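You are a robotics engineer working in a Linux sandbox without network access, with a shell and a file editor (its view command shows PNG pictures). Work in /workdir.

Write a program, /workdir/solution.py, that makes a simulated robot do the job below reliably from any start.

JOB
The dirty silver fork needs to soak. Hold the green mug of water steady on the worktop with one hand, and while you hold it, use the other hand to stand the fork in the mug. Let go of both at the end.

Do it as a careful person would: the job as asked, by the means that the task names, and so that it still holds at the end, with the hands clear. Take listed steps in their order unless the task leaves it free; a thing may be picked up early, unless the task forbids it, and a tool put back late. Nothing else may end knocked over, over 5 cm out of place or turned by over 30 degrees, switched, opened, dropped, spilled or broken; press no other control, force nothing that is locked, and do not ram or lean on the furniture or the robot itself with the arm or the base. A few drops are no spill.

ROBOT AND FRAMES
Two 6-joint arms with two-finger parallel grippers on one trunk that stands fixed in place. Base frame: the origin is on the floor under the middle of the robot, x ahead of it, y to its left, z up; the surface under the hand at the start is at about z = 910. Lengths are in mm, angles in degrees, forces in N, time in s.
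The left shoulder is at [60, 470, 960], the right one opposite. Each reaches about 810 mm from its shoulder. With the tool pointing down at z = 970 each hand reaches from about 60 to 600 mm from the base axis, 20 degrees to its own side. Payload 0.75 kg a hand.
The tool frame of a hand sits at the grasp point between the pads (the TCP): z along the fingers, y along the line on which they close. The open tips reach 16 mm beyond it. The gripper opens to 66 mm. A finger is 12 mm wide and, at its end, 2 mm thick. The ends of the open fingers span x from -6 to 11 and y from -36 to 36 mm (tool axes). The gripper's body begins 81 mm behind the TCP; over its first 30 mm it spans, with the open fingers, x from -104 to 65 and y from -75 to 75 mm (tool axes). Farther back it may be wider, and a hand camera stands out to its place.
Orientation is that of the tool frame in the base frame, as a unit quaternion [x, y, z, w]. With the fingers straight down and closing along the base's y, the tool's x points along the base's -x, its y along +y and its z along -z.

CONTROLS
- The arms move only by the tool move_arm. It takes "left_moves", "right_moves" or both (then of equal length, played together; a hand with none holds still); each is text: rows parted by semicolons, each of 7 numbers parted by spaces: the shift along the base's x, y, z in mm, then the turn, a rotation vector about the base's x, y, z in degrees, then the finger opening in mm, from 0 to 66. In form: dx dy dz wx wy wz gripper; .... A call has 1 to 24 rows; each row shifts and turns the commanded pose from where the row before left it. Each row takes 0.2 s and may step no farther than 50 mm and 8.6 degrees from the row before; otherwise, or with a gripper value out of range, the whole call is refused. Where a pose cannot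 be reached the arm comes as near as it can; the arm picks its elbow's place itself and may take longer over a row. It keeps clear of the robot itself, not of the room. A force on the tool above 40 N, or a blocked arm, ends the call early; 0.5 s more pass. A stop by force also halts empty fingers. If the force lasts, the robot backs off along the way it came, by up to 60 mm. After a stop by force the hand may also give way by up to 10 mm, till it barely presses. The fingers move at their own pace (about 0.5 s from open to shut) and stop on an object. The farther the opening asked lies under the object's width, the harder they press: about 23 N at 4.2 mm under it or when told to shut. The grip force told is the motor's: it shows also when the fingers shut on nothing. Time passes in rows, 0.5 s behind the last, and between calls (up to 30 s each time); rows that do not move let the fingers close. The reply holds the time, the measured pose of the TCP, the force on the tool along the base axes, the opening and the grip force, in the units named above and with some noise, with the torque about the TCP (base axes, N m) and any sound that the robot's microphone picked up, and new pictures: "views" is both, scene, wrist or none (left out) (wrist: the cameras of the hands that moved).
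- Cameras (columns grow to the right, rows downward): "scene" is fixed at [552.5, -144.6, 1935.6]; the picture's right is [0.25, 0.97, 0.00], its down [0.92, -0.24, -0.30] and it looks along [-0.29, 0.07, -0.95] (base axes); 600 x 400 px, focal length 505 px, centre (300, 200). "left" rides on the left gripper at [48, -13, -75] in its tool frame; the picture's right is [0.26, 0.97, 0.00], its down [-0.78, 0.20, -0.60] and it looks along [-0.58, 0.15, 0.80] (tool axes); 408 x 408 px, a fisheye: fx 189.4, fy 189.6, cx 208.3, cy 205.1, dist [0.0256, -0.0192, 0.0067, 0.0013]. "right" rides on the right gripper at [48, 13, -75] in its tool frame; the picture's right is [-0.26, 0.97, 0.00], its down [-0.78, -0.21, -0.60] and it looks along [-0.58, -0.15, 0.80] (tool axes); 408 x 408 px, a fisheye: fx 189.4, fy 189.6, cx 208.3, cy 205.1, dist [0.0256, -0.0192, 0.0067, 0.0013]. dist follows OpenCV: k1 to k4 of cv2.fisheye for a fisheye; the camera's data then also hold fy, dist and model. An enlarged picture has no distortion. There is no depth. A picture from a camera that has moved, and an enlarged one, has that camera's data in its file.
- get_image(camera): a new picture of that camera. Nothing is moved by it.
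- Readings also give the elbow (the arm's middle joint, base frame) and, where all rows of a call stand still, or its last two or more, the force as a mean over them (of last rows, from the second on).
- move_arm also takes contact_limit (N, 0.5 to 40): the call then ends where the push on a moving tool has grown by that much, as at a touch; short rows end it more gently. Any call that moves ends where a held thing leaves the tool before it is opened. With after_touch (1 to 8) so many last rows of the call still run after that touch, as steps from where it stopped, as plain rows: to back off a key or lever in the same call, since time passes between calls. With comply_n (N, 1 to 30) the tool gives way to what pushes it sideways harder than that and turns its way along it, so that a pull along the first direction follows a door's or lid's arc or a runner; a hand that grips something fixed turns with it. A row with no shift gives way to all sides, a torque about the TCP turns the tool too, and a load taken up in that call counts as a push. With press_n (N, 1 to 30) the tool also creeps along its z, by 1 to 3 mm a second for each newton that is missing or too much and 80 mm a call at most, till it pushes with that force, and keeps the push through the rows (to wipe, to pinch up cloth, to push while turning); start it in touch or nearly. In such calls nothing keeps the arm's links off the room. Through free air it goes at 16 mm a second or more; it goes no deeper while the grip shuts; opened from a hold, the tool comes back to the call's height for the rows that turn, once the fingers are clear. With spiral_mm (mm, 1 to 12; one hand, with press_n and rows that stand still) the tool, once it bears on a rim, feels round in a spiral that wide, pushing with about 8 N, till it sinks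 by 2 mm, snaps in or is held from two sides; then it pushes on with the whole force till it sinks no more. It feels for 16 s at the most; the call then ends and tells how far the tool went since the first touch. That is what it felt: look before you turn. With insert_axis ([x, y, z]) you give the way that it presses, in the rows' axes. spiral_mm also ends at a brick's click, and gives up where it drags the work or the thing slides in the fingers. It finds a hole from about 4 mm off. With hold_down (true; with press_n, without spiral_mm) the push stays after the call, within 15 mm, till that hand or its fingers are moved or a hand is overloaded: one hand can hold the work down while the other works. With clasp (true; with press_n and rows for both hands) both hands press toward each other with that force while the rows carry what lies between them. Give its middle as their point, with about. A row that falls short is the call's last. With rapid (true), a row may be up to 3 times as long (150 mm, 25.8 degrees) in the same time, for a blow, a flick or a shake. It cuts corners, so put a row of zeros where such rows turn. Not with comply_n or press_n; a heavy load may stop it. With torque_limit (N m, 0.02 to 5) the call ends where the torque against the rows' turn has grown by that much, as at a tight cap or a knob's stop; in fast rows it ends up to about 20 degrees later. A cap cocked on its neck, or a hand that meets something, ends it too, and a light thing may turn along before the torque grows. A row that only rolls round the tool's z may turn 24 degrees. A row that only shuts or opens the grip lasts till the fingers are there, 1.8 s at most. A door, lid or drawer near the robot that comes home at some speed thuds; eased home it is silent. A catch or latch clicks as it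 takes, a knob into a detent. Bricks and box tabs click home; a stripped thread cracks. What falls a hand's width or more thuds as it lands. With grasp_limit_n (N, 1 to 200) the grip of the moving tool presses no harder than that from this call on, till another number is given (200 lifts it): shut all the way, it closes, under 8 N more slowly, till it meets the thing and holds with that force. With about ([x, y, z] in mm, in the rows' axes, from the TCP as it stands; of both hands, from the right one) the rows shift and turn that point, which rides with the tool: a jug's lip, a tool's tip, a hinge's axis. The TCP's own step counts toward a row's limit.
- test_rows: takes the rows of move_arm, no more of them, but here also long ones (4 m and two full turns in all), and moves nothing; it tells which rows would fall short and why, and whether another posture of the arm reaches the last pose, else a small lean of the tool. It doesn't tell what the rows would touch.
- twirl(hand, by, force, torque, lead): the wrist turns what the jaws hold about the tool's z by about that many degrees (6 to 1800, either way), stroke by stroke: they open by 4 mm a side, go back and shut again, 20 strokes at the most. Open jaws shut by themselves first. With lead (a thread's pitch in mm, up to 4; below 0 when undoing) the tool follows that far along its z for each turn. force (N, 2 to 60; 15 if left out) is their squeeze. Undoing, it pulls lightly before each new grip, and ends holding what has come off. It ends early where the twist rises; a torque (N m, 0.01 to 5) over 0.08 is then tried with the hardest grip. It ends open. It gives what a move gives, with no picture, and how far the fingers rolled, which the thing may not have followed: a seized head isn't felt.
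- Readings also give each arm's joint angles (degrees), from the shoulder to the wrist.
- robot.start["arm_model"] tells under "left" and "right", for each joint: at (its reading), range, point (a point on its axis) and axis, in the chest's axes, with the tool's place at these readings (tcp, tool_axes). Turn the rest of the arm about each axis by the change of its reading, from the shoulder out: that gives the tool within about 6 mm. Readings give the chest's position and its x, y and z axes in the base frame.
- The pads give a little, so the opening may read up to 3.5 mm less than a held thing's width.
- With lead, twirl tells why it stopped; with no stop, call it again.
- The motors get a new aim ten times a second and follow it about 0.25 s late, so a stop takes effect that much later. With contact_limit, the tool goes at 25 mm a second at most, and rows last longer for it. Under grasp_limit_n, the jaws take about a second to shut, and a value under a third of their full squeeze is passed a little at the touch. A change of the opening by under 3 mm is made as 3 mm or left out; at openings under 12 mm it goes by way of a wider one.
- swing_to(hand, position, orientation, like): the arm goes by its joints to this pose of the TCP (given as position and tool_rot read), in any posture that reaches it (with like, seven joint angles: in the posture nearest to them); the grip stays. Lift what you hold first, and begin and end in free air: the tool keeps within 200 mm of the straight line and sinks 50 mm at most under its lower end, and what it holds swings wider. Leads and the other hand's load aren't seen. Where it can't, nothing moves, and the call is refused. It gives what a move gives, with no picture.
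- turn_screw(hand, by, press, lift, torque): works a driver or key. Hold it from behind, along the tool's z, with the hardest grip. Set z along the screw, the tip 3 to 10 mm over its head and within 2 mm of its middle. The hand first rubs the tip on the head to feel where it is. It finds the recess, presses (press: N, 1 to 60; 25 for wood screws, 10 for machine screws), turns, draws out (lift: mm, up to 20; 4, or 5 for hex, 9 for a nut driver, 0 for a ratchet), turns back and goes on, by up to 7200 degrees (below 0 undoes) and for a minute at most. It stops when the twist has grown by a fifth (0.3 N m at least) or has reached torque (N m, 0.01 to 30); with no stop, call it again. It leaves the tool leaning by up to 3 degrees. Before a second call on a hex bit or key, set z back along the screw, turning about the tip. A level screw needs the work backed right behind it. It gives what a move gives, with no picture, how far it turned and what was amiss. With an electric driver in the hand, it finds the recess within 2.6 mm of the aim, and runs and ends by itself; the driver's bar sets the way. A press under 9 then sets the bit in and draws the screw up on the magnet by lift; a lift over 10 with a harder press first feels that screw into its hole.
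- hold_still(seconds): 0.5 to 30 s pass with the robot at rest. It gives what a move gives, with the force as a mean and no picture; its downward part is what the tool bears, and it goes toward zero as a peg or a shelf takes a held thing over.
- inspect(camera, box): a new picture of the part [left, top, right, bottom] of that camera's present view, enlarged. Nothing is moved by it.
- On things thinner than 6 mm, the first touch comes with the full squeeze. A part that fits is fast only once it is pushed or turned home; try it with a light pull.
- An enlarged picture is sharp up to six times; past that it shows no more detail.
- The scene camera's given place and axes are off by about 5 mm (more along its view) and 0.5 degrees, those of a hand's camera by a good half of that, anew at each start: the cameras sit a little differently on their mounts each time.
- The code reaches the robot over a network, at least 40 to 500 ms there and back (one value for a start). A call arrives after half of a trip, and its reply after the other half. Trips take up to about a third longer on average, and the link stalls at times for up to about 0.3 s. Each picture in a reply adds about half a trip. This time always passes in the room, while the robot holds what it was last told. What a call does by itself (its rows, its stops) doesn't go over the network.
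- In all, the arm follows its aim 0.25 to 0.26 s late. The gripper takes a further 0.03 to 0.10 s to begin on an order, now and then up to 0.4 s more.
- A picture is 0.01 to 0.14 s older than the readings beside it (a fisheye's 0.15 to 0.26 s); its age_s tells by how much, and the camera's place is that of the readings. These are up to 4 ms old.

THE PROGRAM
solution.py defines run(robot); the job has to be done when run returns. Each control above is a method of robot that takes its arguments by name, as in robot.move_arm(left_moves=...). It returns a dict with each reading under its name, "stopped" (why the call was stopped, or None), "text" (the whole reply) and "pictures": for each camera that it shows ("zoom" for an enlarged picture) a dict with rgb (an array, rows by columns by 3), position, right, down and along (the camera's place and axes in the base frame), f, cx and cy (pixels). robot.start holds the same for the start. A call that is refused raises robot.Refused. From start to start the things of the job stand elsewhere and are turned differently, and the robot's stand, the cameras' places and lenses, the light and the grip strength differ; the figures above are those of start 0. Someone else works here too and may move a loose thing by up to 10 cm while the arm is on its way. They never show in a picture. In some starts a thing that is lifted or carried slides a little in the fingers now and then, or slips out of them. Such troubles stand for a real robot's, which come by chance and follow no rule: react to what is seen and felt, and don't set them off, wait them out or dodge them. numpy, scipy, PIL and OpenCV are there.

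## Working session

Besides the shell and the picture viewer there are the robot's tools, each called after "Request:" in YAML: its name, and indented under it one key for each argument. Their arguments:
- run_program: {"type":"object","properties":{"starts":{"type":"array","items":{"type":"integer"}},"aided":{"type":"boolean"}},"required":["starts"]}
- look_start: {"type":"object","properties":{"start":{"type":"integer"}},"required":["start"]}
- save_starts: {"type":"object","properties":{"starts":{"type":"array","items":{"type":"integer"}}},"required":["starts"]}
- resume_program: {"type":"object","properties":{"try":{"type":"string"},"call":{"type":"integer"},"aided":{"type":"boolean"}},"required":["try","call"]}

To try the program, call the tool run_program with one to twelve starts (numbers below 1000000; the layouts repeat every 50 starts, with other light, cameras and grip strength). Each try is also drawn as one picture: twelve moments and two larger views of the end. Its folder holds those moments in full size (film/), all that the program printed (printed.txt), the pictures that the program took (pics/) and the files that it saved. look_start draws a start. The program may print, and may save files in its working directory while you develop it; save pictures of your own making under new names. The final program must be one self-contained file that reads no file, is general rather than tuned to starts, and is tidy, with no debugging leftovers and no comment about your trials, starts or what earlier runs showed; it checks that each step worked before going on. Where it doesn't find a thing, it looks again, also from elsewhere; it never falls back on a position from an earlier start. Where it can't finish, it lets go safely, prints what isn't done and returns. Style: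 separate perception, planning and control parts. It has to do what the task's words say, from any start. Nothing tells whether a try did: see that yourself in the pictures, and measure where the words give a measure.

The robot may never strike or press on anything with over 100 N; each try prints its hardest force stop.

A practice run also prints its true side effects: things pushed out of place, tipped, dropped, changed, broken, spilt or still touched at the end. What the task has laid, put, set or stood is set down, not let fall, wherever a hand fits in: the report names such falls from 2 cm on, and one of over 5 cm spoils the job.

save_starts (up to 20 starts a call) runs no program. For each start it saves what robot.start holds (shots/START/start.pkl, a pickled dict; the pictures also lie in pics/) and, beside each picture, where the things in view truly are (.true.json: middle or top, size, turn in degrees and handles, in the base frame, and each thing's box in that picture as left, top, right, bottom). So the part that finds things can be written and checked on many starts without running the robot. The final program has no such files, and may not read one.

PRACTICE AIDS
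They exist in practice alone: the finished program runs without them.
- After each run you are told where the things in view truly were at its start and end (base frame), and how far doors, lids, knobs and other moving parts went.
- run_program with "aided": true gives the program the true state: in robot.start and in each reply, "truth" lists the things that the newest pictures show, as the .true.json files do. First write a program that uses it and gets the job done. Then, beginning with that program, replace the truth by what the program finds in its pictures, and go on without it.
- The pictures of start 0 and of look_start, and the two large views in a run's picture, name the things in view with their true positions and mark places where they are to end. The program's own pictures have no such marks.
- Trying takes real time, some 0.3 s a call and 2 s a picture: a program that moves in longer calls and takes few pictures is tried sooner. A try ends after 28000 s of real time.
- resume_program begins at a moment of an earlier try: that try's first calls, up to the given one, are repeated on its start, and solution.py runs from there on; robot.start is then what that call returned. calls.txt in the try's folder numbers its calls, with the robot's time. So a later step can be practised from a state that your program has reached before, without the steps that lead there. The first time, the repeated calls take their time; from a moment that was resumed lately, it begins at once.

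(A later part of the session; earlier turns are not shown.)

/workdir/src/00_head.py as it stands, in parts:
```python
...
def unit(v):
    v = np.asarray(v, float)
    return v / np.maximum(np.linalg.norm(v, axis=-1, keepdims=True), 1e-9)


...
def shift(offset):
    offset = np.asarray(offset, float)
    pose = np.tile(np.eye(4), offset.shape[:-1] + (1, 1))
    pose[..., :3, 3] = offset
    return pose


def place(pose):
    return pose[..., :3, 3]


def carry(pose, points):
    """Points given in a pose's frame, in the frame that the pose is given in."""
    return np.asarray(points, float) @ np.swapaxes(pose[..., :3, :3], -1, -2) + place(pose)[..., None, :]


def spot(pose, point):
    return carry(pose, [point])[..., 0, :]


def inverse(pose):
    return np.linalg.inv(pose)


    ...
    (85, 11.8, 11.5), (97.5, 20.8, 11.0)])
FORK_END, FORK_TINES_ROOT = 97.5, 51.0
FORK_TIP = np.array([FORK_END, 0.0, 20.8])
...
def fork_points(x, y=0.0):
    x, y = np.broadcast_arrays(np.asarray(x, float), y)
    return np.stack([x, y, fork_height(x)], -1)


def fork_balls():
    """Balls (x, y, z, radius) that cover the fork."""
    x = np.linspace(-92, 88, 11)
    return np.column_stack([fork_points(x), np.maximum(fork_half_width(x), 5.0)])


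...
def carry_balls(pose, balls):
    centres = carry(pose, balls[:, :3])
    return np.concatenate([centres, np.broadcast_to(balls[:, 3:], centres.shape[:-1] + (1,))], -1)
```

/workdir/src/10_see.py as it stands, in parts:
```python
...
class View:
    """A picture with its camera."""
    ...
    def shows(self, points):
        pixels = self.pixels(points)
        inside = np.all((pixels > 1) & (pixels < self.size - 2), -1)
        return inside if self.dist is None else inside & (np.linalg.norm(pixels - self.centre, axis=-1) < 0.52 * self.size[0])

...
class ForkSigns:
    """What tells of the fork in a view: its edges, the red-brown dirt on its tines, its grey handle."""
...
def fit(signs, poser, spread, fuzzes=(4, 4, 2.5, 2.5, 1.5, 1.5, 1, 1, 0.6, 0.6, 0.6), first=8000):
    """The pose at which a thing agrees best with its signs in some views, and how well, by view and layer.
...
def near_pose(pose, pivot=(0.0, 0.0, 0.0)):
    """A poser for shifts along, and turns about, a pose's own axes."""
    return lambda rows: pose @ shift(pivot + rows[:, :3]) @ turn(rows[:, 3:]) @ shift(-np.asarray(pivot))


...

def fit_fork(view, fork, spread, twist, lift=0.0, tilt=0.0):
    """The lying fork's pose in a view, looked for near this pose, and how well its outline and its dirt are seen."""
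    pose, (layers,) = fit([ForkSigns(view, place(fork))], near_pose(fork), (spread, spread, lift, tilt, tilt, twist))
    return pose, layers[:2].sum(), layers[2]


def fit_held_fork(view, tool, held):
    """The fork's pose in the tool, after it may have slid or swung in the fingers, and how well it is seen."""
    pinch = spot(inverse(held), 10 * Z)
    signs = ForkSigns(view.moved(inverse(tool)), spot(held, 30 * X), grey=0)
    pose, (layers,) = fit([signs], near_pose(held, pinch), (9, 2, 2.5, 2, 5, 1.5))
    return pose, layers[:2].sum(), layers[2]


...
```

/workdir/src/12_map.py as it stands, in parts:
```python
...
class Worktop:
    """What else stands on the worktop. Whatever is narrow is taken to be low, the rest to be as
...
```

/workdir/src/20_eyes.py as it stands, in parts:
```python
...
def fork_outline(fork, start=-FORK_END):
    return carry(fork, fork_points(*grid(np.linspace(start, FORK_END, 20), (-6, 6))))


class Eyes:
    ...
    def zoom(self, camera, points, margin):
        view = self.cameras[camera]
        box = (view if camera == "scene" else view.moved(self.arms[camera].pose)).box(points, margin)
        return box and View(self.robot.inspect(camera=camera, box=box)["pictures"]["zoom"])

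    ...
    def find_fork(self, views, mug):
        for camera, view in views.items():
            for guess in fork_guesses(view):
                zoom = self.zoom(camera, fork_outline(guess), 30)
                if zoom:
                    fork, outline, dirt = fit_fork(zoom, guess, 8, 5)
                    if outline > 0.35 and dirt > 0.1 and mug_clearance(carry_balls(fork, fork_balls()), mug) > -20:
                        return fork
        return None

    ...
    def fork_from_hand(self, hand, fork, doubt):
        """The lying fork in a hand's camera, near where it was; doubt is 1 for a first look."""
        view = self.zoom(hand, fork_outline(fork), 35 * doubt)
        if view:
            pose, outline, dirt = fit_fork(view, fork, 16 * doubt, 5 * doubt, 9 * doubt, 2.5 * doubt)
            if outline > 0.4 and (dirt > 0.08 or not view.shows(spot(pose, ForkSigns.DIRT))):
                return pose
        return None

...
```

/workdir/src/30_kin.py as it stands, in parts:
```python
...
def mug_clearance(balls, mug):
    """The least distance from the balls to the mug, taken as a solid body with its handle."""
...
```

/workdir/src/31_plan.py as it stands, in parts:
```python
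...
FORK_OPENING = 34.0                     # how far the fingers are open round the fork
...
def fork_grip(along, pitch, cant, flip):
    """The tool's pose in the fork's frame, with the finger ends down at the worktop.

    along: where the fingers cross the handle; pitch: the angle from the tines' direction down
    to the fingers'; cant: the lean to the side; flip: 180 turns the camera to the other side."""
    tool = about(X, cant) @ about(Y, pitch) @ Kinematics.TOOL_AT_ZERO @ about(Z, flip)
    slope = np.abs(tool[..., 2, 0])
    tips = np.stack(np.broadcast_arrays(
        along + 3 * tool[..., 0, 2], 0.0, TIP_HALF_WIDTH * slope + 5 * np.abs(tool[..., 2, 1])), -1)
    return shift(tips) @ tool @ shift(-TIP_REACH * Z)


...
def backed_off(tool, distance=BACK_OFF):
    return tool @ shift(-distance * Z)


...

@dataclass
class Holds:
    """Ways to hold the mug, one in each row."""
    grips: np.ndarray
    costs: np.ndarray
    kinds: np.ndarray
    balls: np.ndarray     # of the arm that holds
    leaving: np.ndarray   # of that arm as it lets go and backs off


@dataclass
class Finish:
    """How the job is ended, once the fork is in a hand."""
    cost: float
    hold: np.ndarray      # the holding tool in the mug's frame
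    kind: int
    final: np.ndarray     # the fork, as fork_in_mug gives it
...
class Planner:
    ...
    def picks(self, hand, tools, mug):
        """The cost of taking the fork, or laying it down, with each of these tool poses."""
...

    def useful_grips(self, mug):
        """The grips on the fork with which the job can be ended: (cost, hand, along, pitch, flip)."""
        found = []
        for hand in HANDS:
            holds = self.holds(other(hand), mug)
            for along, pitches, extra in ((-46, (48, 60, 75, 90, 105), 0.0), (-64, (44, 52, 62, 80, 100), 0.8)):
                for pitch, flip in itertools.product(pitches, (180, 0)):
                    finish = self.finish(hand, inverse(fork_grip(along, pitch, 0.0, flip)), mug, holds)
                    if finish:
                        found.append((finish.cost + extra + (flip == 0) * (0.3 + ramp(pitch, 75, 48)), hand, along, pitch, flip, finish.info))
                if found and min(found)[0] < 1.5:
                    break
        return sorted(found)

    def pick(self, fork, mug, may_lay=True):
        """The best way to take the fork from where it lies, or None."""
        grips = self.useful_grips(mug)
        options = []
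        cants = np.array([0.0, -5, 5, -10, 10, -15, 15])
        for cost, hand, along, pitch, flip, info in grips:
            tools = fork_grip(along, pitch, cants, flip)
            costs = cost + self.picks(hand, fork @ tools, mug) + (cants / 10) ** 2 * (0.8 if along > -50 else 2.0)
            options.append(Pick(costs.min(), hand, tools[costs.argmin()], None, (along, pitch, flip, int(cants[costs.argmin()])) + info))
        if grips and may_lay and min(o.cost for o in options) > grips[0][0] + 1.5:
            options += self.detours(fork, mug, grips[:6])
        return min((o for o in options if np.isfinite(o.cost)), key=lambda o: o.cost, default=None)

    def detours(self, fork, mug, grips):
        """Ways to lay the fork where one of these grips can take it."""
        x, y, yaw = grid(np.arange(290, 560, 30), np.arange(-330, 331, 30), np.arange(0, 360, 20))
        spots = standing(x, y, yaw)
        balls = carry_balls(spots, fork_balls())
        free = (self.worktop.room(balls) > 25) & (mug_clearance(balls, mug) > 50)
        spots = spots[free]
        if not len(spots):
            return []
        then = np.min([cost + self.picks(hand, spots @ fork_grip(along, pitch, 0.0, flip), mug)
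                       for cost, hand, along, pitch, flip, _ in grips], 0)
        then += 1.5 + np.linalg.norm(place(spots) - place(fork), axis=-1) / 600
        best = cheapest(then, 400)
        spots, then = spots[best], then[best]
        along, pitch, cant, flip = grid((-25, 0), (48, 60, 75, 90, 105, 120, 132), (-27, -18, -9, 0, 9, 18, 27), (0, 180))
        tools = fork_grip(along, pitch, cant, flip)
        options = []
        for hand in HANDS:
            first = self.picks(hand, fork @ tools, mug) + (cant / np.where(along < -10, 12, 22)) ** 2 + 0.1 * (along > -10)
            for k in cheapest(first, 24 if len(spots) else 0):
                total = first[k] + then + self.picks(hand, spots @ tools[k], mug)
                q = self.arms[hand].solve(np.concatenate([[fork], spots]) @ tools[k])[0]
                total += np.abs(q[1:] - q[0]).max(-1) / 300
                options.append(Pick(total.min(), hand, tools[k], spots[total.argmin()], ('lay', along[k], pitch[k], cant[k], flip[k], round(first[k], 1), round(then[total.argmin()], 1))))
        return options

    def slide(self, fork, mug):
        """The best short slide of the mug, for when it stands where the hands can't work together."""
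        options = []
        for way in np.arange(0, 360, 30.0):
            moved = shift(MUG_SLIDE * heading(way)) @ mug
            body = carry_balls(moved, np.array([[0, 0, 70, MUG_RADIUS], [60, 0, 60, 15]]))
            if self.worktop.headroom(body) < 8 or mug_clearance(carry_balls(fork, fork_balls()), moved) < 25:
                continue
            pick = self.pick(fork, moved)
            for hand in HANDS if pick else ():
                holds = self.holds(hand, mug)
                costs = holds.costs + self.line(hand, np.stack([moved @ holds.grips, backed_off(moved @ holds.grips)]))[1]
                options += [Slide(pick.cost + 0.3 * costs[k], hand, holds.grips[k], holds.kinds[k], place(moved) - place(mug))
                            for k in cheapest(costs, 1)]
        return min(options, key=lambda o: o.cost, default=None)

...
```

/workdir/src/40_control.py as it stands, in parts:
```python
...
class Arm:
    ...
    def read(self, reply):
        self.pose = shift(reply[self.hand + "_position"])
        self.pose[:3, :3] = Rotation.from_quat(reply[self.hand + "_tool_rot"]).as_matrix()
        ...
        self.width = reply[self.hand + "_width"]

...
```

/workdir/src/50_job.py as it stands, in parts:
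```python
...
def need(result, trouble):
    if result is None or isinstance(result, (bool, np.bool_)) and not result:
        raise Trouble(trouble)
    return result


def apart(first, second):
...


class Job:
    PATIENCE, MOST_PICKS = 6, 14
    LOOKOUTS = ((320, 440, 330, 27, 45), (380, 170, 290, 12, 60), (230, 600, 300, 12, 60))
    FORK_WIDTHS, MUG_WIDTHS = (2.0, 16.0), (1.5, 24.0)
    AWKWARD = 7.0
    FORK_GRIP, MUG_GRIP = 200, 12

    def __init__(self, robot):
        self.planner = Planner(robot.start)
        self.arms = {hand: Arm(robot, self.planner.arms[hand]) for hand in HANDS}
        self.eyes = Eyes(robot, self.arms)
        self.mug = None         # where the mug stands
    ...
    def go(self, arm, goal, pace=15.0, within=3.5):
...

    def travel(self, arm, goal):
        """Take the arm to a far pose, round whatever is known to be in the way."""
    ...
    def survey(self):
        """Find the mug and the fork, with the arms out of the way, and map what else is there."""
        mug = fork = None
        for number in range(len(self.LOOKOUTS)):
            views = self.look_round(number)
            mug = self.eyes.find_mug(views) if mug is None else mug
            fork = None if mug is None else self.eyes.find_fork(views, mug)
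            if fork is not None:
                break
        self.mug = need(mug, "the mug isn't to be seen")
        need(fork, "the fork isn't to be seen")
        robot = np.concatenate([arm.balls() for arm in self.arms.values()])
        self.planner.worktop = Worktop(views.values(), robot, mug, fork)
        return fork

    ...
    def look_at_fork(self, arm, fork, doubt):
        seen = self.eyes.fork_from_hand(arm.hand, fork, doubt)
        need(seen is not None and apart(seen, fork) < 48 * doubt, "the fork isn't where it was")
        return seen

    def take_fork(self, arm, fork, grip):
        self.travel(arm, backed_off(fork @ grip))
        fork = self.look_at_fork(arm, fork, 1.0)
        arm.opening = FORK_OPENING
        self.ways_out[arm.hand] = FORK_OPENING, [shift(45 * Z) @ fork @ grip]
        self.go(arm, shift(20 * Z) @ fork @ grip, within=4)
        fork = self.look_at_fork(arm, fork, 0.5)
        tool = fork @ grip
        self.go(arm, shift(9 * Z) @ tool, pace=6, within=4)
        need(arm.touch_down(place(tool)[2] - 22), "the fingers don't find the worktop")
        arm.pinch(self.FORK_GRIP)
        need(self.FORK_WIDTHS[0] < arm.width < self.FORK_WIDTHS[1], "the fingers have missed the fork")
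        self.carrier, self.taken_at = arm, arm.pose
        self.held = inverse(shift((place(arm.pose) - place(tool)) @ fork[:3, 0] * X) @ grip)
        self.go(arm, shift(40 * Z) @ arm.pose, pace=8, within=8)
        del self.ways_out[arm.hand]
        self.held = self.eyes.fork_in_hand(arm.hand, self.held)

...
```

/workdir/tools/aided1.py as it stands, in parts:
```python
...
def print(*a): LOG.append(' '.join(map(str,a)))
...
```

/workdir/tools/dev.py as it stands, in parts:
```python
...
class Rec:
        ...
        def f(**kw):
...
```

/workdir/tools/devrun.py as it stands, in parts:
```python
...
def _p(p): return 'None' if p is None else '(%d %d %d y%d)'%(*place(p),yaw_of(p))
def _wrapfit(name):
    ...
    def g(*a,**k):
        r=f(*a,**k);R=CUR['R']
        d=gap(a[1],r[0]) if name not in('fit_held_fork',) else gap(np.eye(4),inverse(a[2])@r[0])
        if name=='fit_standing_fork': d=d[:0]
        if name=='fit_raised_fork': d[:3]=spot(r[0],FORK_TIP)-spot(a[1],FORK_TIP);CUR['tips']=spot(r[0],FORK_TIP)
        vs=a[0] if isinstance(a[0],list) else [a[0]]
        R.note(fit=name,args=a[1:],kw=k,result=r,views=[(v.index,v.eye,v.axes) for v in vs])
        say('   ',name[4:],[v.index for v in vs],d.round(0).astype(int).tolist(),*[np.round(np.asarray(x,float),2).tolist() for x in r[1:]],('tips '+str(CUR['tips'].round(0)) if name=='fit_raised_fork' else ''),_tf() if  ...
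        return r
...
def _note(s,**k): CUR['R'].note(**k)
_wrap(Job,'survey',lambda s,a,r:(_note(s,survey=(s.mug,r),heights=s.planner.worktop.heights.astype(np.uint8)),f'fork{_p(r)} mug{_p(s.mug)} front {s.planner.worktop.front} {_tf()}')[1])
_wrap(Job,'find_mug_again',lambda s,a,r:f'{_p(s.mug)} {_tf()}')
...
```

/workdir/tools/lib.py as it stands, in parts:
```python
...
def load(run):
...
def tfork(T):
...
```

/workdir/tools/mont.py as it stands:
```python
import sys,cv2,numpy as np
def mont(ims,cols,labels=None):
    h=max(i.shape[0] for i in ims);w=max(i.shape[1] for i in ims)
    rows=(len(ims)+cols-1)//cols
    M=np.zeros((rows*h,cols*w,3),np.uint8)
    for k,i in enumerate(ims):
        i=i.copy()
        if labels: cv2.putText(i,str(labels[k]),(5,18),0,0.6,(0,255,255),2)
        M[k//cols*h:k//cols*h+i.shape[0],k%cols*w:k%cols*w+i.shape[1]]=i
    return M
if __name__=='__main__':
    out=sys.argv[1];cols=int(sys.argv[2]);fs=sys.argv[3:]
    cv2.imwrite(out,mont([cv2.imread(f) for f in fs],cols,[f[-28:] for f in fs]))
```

View /workdir/view/v.png

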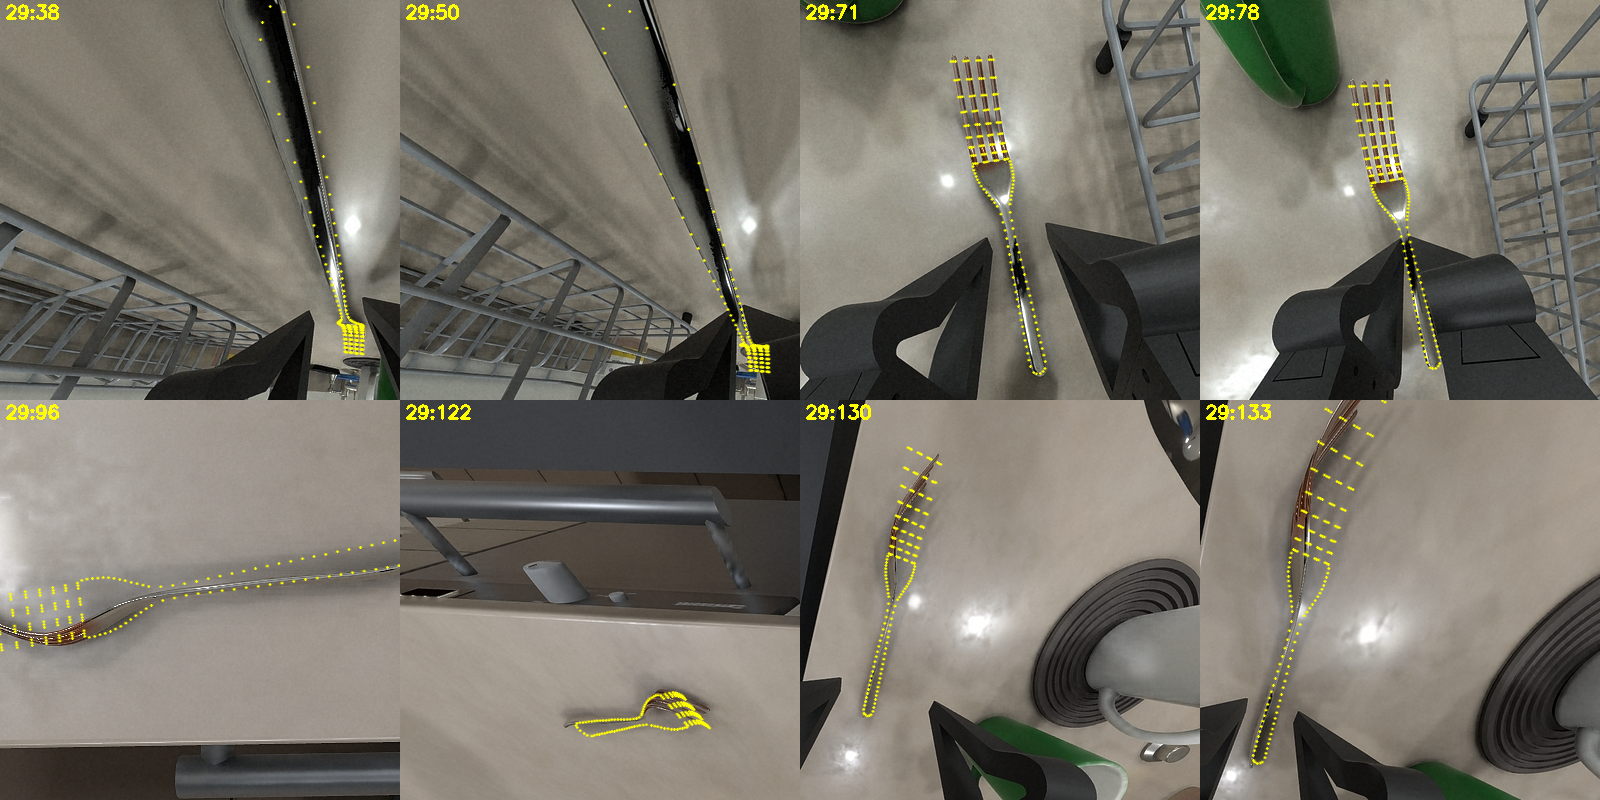

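```bash
cd /workdir && cp -r src /tmp/src_023 && python3 - <<'E'
def sub(f,a,b):
    s=open(f).read();assert s.count(a)==1,(f,a,s.count(a));open(f,'w').write(s.replace(a,b))
sub('src/00_head.py','''FORK_END, FORK_TINES_ROOT = 97.5, 51.0''','FORK_END = 97.5')
sub('src/00_head.py','''def fork_balls():''','''def resting_on(*feet):
    """The pose of a fork that rests on three points, given anticlockwise from above, in the
    frame of its footprint: on the worktop under its neck, with x along its handle."""
    a, b, c = np.array(feet, float)
    up, (butt, neck) = unit(np.cross(b - a, c - a)), fork_points([-80, 0])
    side = unit(np.cross(up, neck - butt))
    footprint = shift(neck - (neck - a) @ up * up)
    footprint[:3, :3] = np.column_stack([np.cross(side, up), side, up])
    return inverse(footprint)


# How the fork may lie: face up, face down, or on either edge.
LIES = (np.eye(4), resting_on((-97, 0, 2.4), (97, 11, 21.7), (97, -11, 21.7)),
        resting_on((-90, 5.6, 1.5), (55, 12.2, 1.8), (97, 11, 20.8)),
        resting_on((-90, -5.6, 1.5), (97, -11, 20.8), (55, -12.2, 1.8)))


def fork_balls():''')
sub('src/10_see.py','''def fit_fork(view, fork, spread, twist, lift=0.0, tilt=0.0):
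    """The lying fork's pose in a view, looked for near this pose, and how well its outline and its dirt are seen."""
    pose, (layers,) = fit([ForkSigns(view, place(fork))], near_pose(fork), (spread, spread, lift, tilt, tilt, twist))
    return pose, layers[:2].sum(), layers[2]''','''def fit_fork(view, footprint, lie, spread, twist, lift=0.0, tilt=0.0):
    """The footprint of a fork that lies so, looked for near this one, and how well its outline and its dirt are seen."""
    pose, (layers,) = fit([ForkSigns(view, place(footprint))], lambda rows: near_pose(footprint)(rows) @ lie,
                          (spread, spread, lift, tilt, tilt, twist))
    return pose @ inverse(lie), layers[:2].sum(), layers[2]''')
E
cat > /tmp/k.py <<'E'
exec(open('/workdir/tools/lib.py').read())
for l in LIES: print(carry(l,fork_points([-97,-46,0,62,97])).round(1).tolist(), round(np.degrees(np.arccos(l[2,2]))))
seen=0
for run in sys.argv[1:]:
  for run in sorted(glob.glob('/workdir/runs/'+run+'*')):
    L=load(run);n=0
    for d in L:
        if d.get('fit')=='fit_fork':
            k=d['views'][0][0];v=View(L[k]['pictures']['zoom']);a=d['args']
            tf=tfork(L[k]['truth']) or tfork([x for x in L[:k] if x.get('truth') and tfork(x['truth'])][-1]['truth'])
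            t=time.time();r=[fit_fork(v,a[0],l,*a[1:]) for l in LIES]
            true=np.linalg.norm(place(a[0])[:2]-tf['centre'][:2])<40
            print(run[14:],k,L[k]['kw']['camera'][0],'T' if true else 'F',tf['tilt'],'  '.join(f'{x[1]:.2f}/{x[2]:.2f}' for x in r),round(time.time()-t,1),flush=True)
            n+=1
            if n>=(26 if '29' in run else 3): break
E
python3 /tmp/k.py 023
```

```text
[[-97.0, 0.0, 1.5], [-46.0, 0.0, 5.2], [0.0, 0.0, 11.2], [62.0, 0.0, 1.3], [97.0, 0.0, 20.4]] 0
[[-97.5, 0.0, 0.9], [-46.4, 0.0, 2.3], [0.0, 0.0, 0.9], [60.7, 0.0, 16.8], [97.4, 0.0, 1.3]] 174
[[-97.4, 1.7, 5.2], [-46.4, -0.6, 6.9], [-0.0, -0.0, 8.0], [60.3, -16.7, 12.4], [97.4, -2.0, 10.9]] 99
[[-97.4, -1.7, 5.2], [-46.4, 0.6, 6.9], [-0.0, 0.0, 8.0], [60.3, 16.7, 12.4], [97.4, 2.0, 10.9]] 99
023_start25 8 s T 0 0.67/0.46  0.72/0.49  0.33/0.14  0.41/0.18 1.5
023_start25 16 r T 0 0.63/0.31  0.66/0.30  0.55/0.10  0.50/0.19 1.2
023_start25 20 r T 0 0.68/0.39  0.69/0.30  0.48/0.12  0.50/0.10 1.2
023_start28 8 s T 0 0.73/0.53  0.67/0.30  0.57/0.12  0.52/0.13 1.5
023_start28 15 r T 0 0.67/0.35  0.67/0.29  0.48/0.23  0.45/0.19 1.3
023_start28 18 r T 0 0.74/0.47  0.68/0.31  0.56/0.15  0.56/0.11 1.2
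023_start29 8 s T 0 0.75/0.55  0.68/0.30  0.52/0.20  0.56/0.18 1.6
023_start29 15 r T 0 0.61/0.12  0.53/0.08  0.48/0.04  0.45/0.11 1.2
023_start29 18 r F 0 0.19/-0.00  0.36/0.02  0.21/0.01  0.19/0.02 1.3
023_start29 28 s T 0 0.76/0.56  0.67/0.31  0.53/0.10  0.51/0.18 1.6
023_start29 35 r T 0 0.60/0.13  0.51/0.11  0.51/0.03  0.49/0.09 1.2
023_start29 38 r T 0 0.55/0.10  0.54/0.15  0.40/0.02  0.47/0.11 1.2
023_start29 60 s T 0 0.72/0.53  0.61/0.29  0.49/0.12  0.54/0.18 1.6
023_start29 68 r T 0 0.74/0.24  0.71/0.14  0.65/0.08  0.51/0.12 1.2
023_start29 71 r T 0 0.69/0.51  0.58/0.33  0.63/0.07  0.62/0.07 1.3
023_start29 96 s T 99 0.34/0.05  0.32/0.06  0.19/0.33  0.58/0.43 1.6
023_start29 98 r F 99 0.26/-0.00  0.32/0.00  0.28/0.00  0.40/-0.00 1.2
023_start29 100 r F 99 0.33/-0.00  0.45/-0.00  0.56/-0.00  0.41/0.00 1.2
023_start29 102 r F 99 0.24/-0.00  0.18/0.00  0.28/-0.00  0.16/0.00 1.4
023_start29 109 s T 99 0.34/0.07  0.35/0.06  0.25/0.31  0.59/0.43 1.5
023_start29 111 l F 99 0.14/-0.00  0.19/-0.00  0.06/0.01  0.27/-0.00 1.3
023_start29 113 l F 99 0.20/-0.00  0.24/-0.00  0.18/-0.00  0.22/-0.00 1.3
023_start29 120 s T 99 0.33/0.06  0.32/0.06  0.24/0.31  0.61/0.45 1.6
023_start29 122 l T 99 0.40/0.12  0.27/0.03  0.35/0.01  0.30/0.30 1.3
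023_start29 130 l T 99 0.43/0.08  0.43/0.07  0.38/0.11  0.51/0.47 1.2
023_start29 133 l T 99 0.49/0.06  0.47/0.07  0.33/0.26  0.59/0.33 1.3
023_start29 144 s T 99 0.33/0.07  0.32/0.08  0.23/0.30  0.59/0.43 1.6
023_start29 146 l F 99 0.22/-0.00  0.17/0.00  0.29/-0.00  0.28/-0.00 1.2
023_start29 148 r F 99 0.26/-0.00  0.30/0.00  0.28/0.00  0.40/0.00 1.2
023_start29 150 r F 99 0.27/0.00  0.24/0.00  0.26/-0.00  0.29/-0.00 1.3
023_start29 157 s T 99 0.33/0.07  0.35/0.06  0.22/0.34  0.59/0.43 1.5
023_start29 159 l F 99 0.16/0.00  0.20/0.00  0.31/-0.00  0.28/-0.00 1.2
023_start30 8 s T 0 0.65/0.43  0.61/0.29  0.51/0.03  0.55/0.13 1.4
023_start30 15 r F 0 0.59/0.32  0.45/0.28  0.48/0.02  0.22/0.19 1.2
023_start30 19 r T 0 0.57/0.53  0.41/0.42  0.53/0.03  0.48/0.28 1.3
023_start31 8 s T 0 0.70/0.61  0.58/0.31  0.53/0.06  0.31/0.37 1.5
023_start31 16 r T 0 0.71/0.53  0.66/0.48  0.69/0.08  0.63/0.15 1.2
023_start31 19 r T 0 0.65/0.51  0.62/0.53  0.57/0.09  0.58/0.17 1.3
023_start33 8 s T 0 0.66/0.46  0.72/0.43  0.44/0.15  0.36/0.20 1.5
023_start33 16 r T 0 0.53/0.26  0.52/0.21  0.51/0.11  0.55/0.05 1.1
023_start33 19 r T 0 0.57/0.31  0.56/0.25  0.58/0.11  0.56/0.09 1.3
023_start34 8 s T 0 0.61/0.47  0.62/0.47  0.34/0.15  0.47/0.09 1.4
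023_start34 15 r T 0 0.57/0.51  0.60/0.46  0.55/0.24  0.52/0.24 1.3
023_start34 18 r T 0 0.53/0.15  0.44/0.17  0.55/0.06  0.37/0.18 1.2
023_start35 8 s T 0 0.68/0.57  0.67/0.52  0.53/0.06  0.50/0.10 1.3
023_start35 15 r T 0 0.67/0.50  0.61/0.41  0.40/0.23  0.55/0.27 1.1
023_start35 18 r T 0 0.55/0.16  0.46/0.18  0.61/0.09  0.59/0.11 1.2
023_start36 8 s T 0 0.56/0.54  0.55/0.51  0.49/0.11  0.41/0.10 1.2
023_start36 16 r T 0 0.61/0.34  0.61/0.32  0.65/0.03  0.53/0.12 1.1
023_start36 19 r T 0 0.72/0.45  0.66/0.41  0.58/0.10  0.56/0.16 1.3
023_start37 8 s T 0 0.55/0.42  0.50/0.21  0.42/0.04  0.31/0.32 1.6
023_start37 15 r T 0 0.61/0.55  0.46/0.33  0.58/0.05  0.43/0.31 1.5
023_start37 18 r T 0 0.60/0.43  0.46/0.30  0.63/0.07  0.52/0.15 1.7
023_start38 8 s T 0 0.58/0.49  0.57/0.43  0.36/0.12  0.34/0.16 1.4
023_start38 16 r T 0 0.65/0.34  0.59/0.28  0.62/0.06  0.57/0.19 1.2
023_start38 21 r T 0 0.65/0.45  0.63/0.29  0.53/0.04  0.51/0.20 1.3
023_start39 8 s T 0 0.58/0.46  0.44/0.27  0.37/0.16  0.34/0.19 1.3
023_start39 16 r T 0 0.68/0.41  0.64/0.37  0.54/0.17  0.61/0.18 1.2
023_start39 21 r T 0 0.67/0.44  0.61/0.26  0.50/0.10  0.60/0.21 1.2
```

```bash
cd /workdir && python3 - <<'E'
def sub(f,a,b,n=1):
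    s=open(f).read();assert s.count(a)==n,(f,a,s.count(a));open(f,'w').write(s.replace(a,b))
sub('src/00_head.py','''def fork_balls():''','''@dataclass
class Lying:
    """A fork on the worktop: its footprint, and how much speaks for each of the ways to lie."""
    footprint: np.ndarray
    evidence: tuple = (0.12, 0.0, 0.0, 0.0)

    @property
    def lie(self):
        return LIES[np.argmax(self.evidence)]

    @property
    def pose(self):
        return self.footprint @ self.lie


def fork_balls():''')
s=open('src/10_see.py').read();a=s.index('def fit_fork(');b=s.index('def fit_held_fork')
s=s[:a]+'''def fit_fork(view, fork, spread, twist, lift=0.0, tilt=0.0):
    """The lying fork in a view, looked for near this one, and how well its outline and its dirt are seen."""
    signs, poser = ForkSigns(view, place(fork.footprint)), near_pose(fork.footprint)
    fits = [fit([signs], lambda rows: poser(rows) @ lie, (spread, spread, lift, tilt, tilt, twist)) for lie in LIES]
    evidence = np.add(fork.evidence, [layers[0, :3].sum() for _, layers in fits])
    pose, (layers,) = fits[evidence.argmax()]
    return Lying(pose @ inverse(LIES[evidence.argmax()]), tuple(evidence)), layers[:2].sum(), layers[2]


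'''+s[b:]
open('src/10_see.py','w').write(s)
sub('src/20_eyes.py','''                    fork, outline, dirt = fit_fork(zoom, guess, 8, 5)
                    if outline > 0.35 and dirt > 0.1 and mug_clearance(carry_balls(fork, fork_balls()), mug) > -20:''','''                    fork, outline, dirt = fit_fork(zoom, Lying(guess), 8, 5)
                    if outline > 0.38 and dirt > 0.14 and mug_clearance(carry_balls(fork.pose, fork_balls()), mug) > -20:''')
sub('src/20_eyes.py','''        view = self.zoom(hand, fork_outline(fork), 35 * doubt)
        if view:
            pose, outline, dirt = fit_fork(view, fork, 16 * doubt, 5 * doubt, 9 * doubt, 2.5 * doubt)
            if outline > 0.4 and (dirt > 0.08 or not view.shows(spot(pose, ForkSigns.DIRT))):
                return pose''','''        view = self.zoom(hand, fork_outline(fork.pose), 35 * doubt)
        if view:
            seen, outline, dirt = fit_fork(view, fork, 16 * doubt, 5 * doubt, 9 * doubt, 2.5 * doubt)
            if outline > 0.4 and (dirt > 0.08 or not view.shows(spot(seen.pose, ForkSigns.DIRT))):
                return seen''')
P='src/31_plan.py'
sub(P,'''"""The tool's pose in the fork's frame, with the finger ends down at the worktop.''','''"""The tool's pose on the fork's footprint, with the finger ends down at the worktop.''')
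sub(P,'''    def useful_grips(self, mug):
        """The grips on the fork with which the job can be ended: (cost, hand, along, pitch, flip)."""''','''    def useful_grips(self, lie, mug):
        """The grips on a fork that lies so with which the job can be ended: (cost, hand, along, pitch, flip)."""''')
sub(P,'inverse(fork_grip(along, pitch, 0.0, flip)), mug, holds)','inverse(fork_grip(along, pitch, 0.0, flip)) @ lie, mug, holds)')
sub(P,'def pick(self, fork, mug, may_lay=True):','def pick(self, fork, mug):')
sub(P,'grips and may_lay and min','grips and min')
sub(P,'self.useful_grips(mug)','self.useful_grips(fork.lie, mug)')
sub(P,'self.picks(hand, fork @ tools, mug) + (cants','self.picks(hand, fork.footprint @ tools, mug) + (cants')
sub(P,'balls = carry_balls(spots, fork_balls())','balls = carry_balls(spots @ fork.lie, fork_balls())')
sub(P,'place(spots) - place(fork)','place(spots) - place(fork.footprint)')
sub(P,'self.picks(hand, fork @ tools, mug) + (cant / np.where(along < -10, 12, 22)) ** 2 + 0.1 * (along > -10)','self.picks(hand, fork.footprint @ tools, mug) + (cant / 12) ** 2 + 0.2 * (along > -10)')
sub(P,'np.concatenate([[fork], spots])','np.concatenate([[fork.footprint], spots])')
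sub(P,'mug_clearance(carry_balls(fork, fork_balls()), moved)','mug_clearance(carry_balls(fork.pose, fork_balls()), moved)')
J='src/50_job.py'
sub(J,'FORK_WIDTHS, MUG_WIDTHS = (2.0, 16.0)','FORK_WIDTHS, MUG_WIDTHS = (0.9, 16.0)')
sub(J,'Worktop(views.values(), robot, mug, fork)','Worktop(views.values(), robot, mug, fork.pose)')
sub(J,'apart(seen, fork) < 48','apart(seen.footprint, fork.footprint) < 48')
sub(J,'''        self.travel(arm, backed_off(fork @ grip))
        fork = self.look_at_fork(arm, fork, 1.0)
        arm.opening = FORK_OPENING
        self.ways_out[arm.hand] = FORK_OPENING, [shift(45 * Z) @ fork @ grip]
        self.go(arm, shift(20 * Z) @ fork @ grip, within=4)
        fork = self.look_at_fork(arm, fork, 0.5)
        tool = fork @ grip
''','''        self.travel(arm, backed_off(fork.footprint @ grip))
        fork = self.look_at_fork(arm, fork, 1.0)
        arm.opening = FORK_OPENING
        self.ways_out[arm.hand] = FORK_OPENING, [shift(45 * Z) @ fork.footprint @ grip]
        self.go(arm, shift(20 * Z) @ fork.footprint @ grip, within=4)
        fork = self.look_at_fork(arm, fork, 0.5)
        tool = fork.footprint @ grip
''')
sub(J,'''        self.held = inverse(shift((place(arm.pose) - place(tool)) @ fork[:3, 0] * X) @ grip)''','''        slid = (place(arm.pose) - place(tool)) @ fork.footprint[:3, 0]
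        self.held = inverse(shift(slid * X) @ grip) @ fork.lie''')
D='tools/devrun.py'
sub(D,"""        r=f(*a,**k);R=CUR['R']
""","""        r=r0=f(*a,**k);R=CUR['R']
        if name=='fit_fork': a=(a[0],a[1].pose,*a[2:]);r=(r[0].pose,*r[1:],np.argmax(r[0].evidence))
""")
sub(D,"""        return r
    globals()[name]=g""","""        return r0
    globals()[name]=g""")
sub(D,"survey=(s.mug,r)","survey=(s.mug,r.pose)")
sub(D,"fork{_p(r)}","fork{_p(r.pose)} lie{np.argmax(r.evidence)}")
E
tools/build.sh tools/dev.py tools/devrun.py; grep -n "" runs/023_start29/calls.txt | sed -n 52,66p | cut -c1-120
```

```text
52:52 86.6 s move_arm
53:53 86.7 s inspect
54:54 92.4 s move_arm
55:55 93.6 s move_arm
56:56 94.8 s move_arm
57:57 96.6 s move_arm
58:58 98.8 s move_arm
59:59 101.0 s move_arm
60:60 103.2 s move_arm
61:61 104.5 s move_arm
62:62 106.9 s move_arm
63:63 112.4 s move_arm
64:64 114.6 s move_arm
65:65 114.7 s get_image
66:66 114.8 s get_image
```

```bash
cd /workdir; ls; wc -l src/*.py solution.py
```

```text
pics
runs
shots
solution.py
src
start0
tools
view
   209 src/00_head.py
   271 src/10_see.py
   112 src/12_map.py
    91 src/20_eyes.py
   115 src/30_kin.py
   325 src/31_plan.py
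   121 src/40_control.py
   308 src/50_job.py
  1658 solution.py
  3210 total
```

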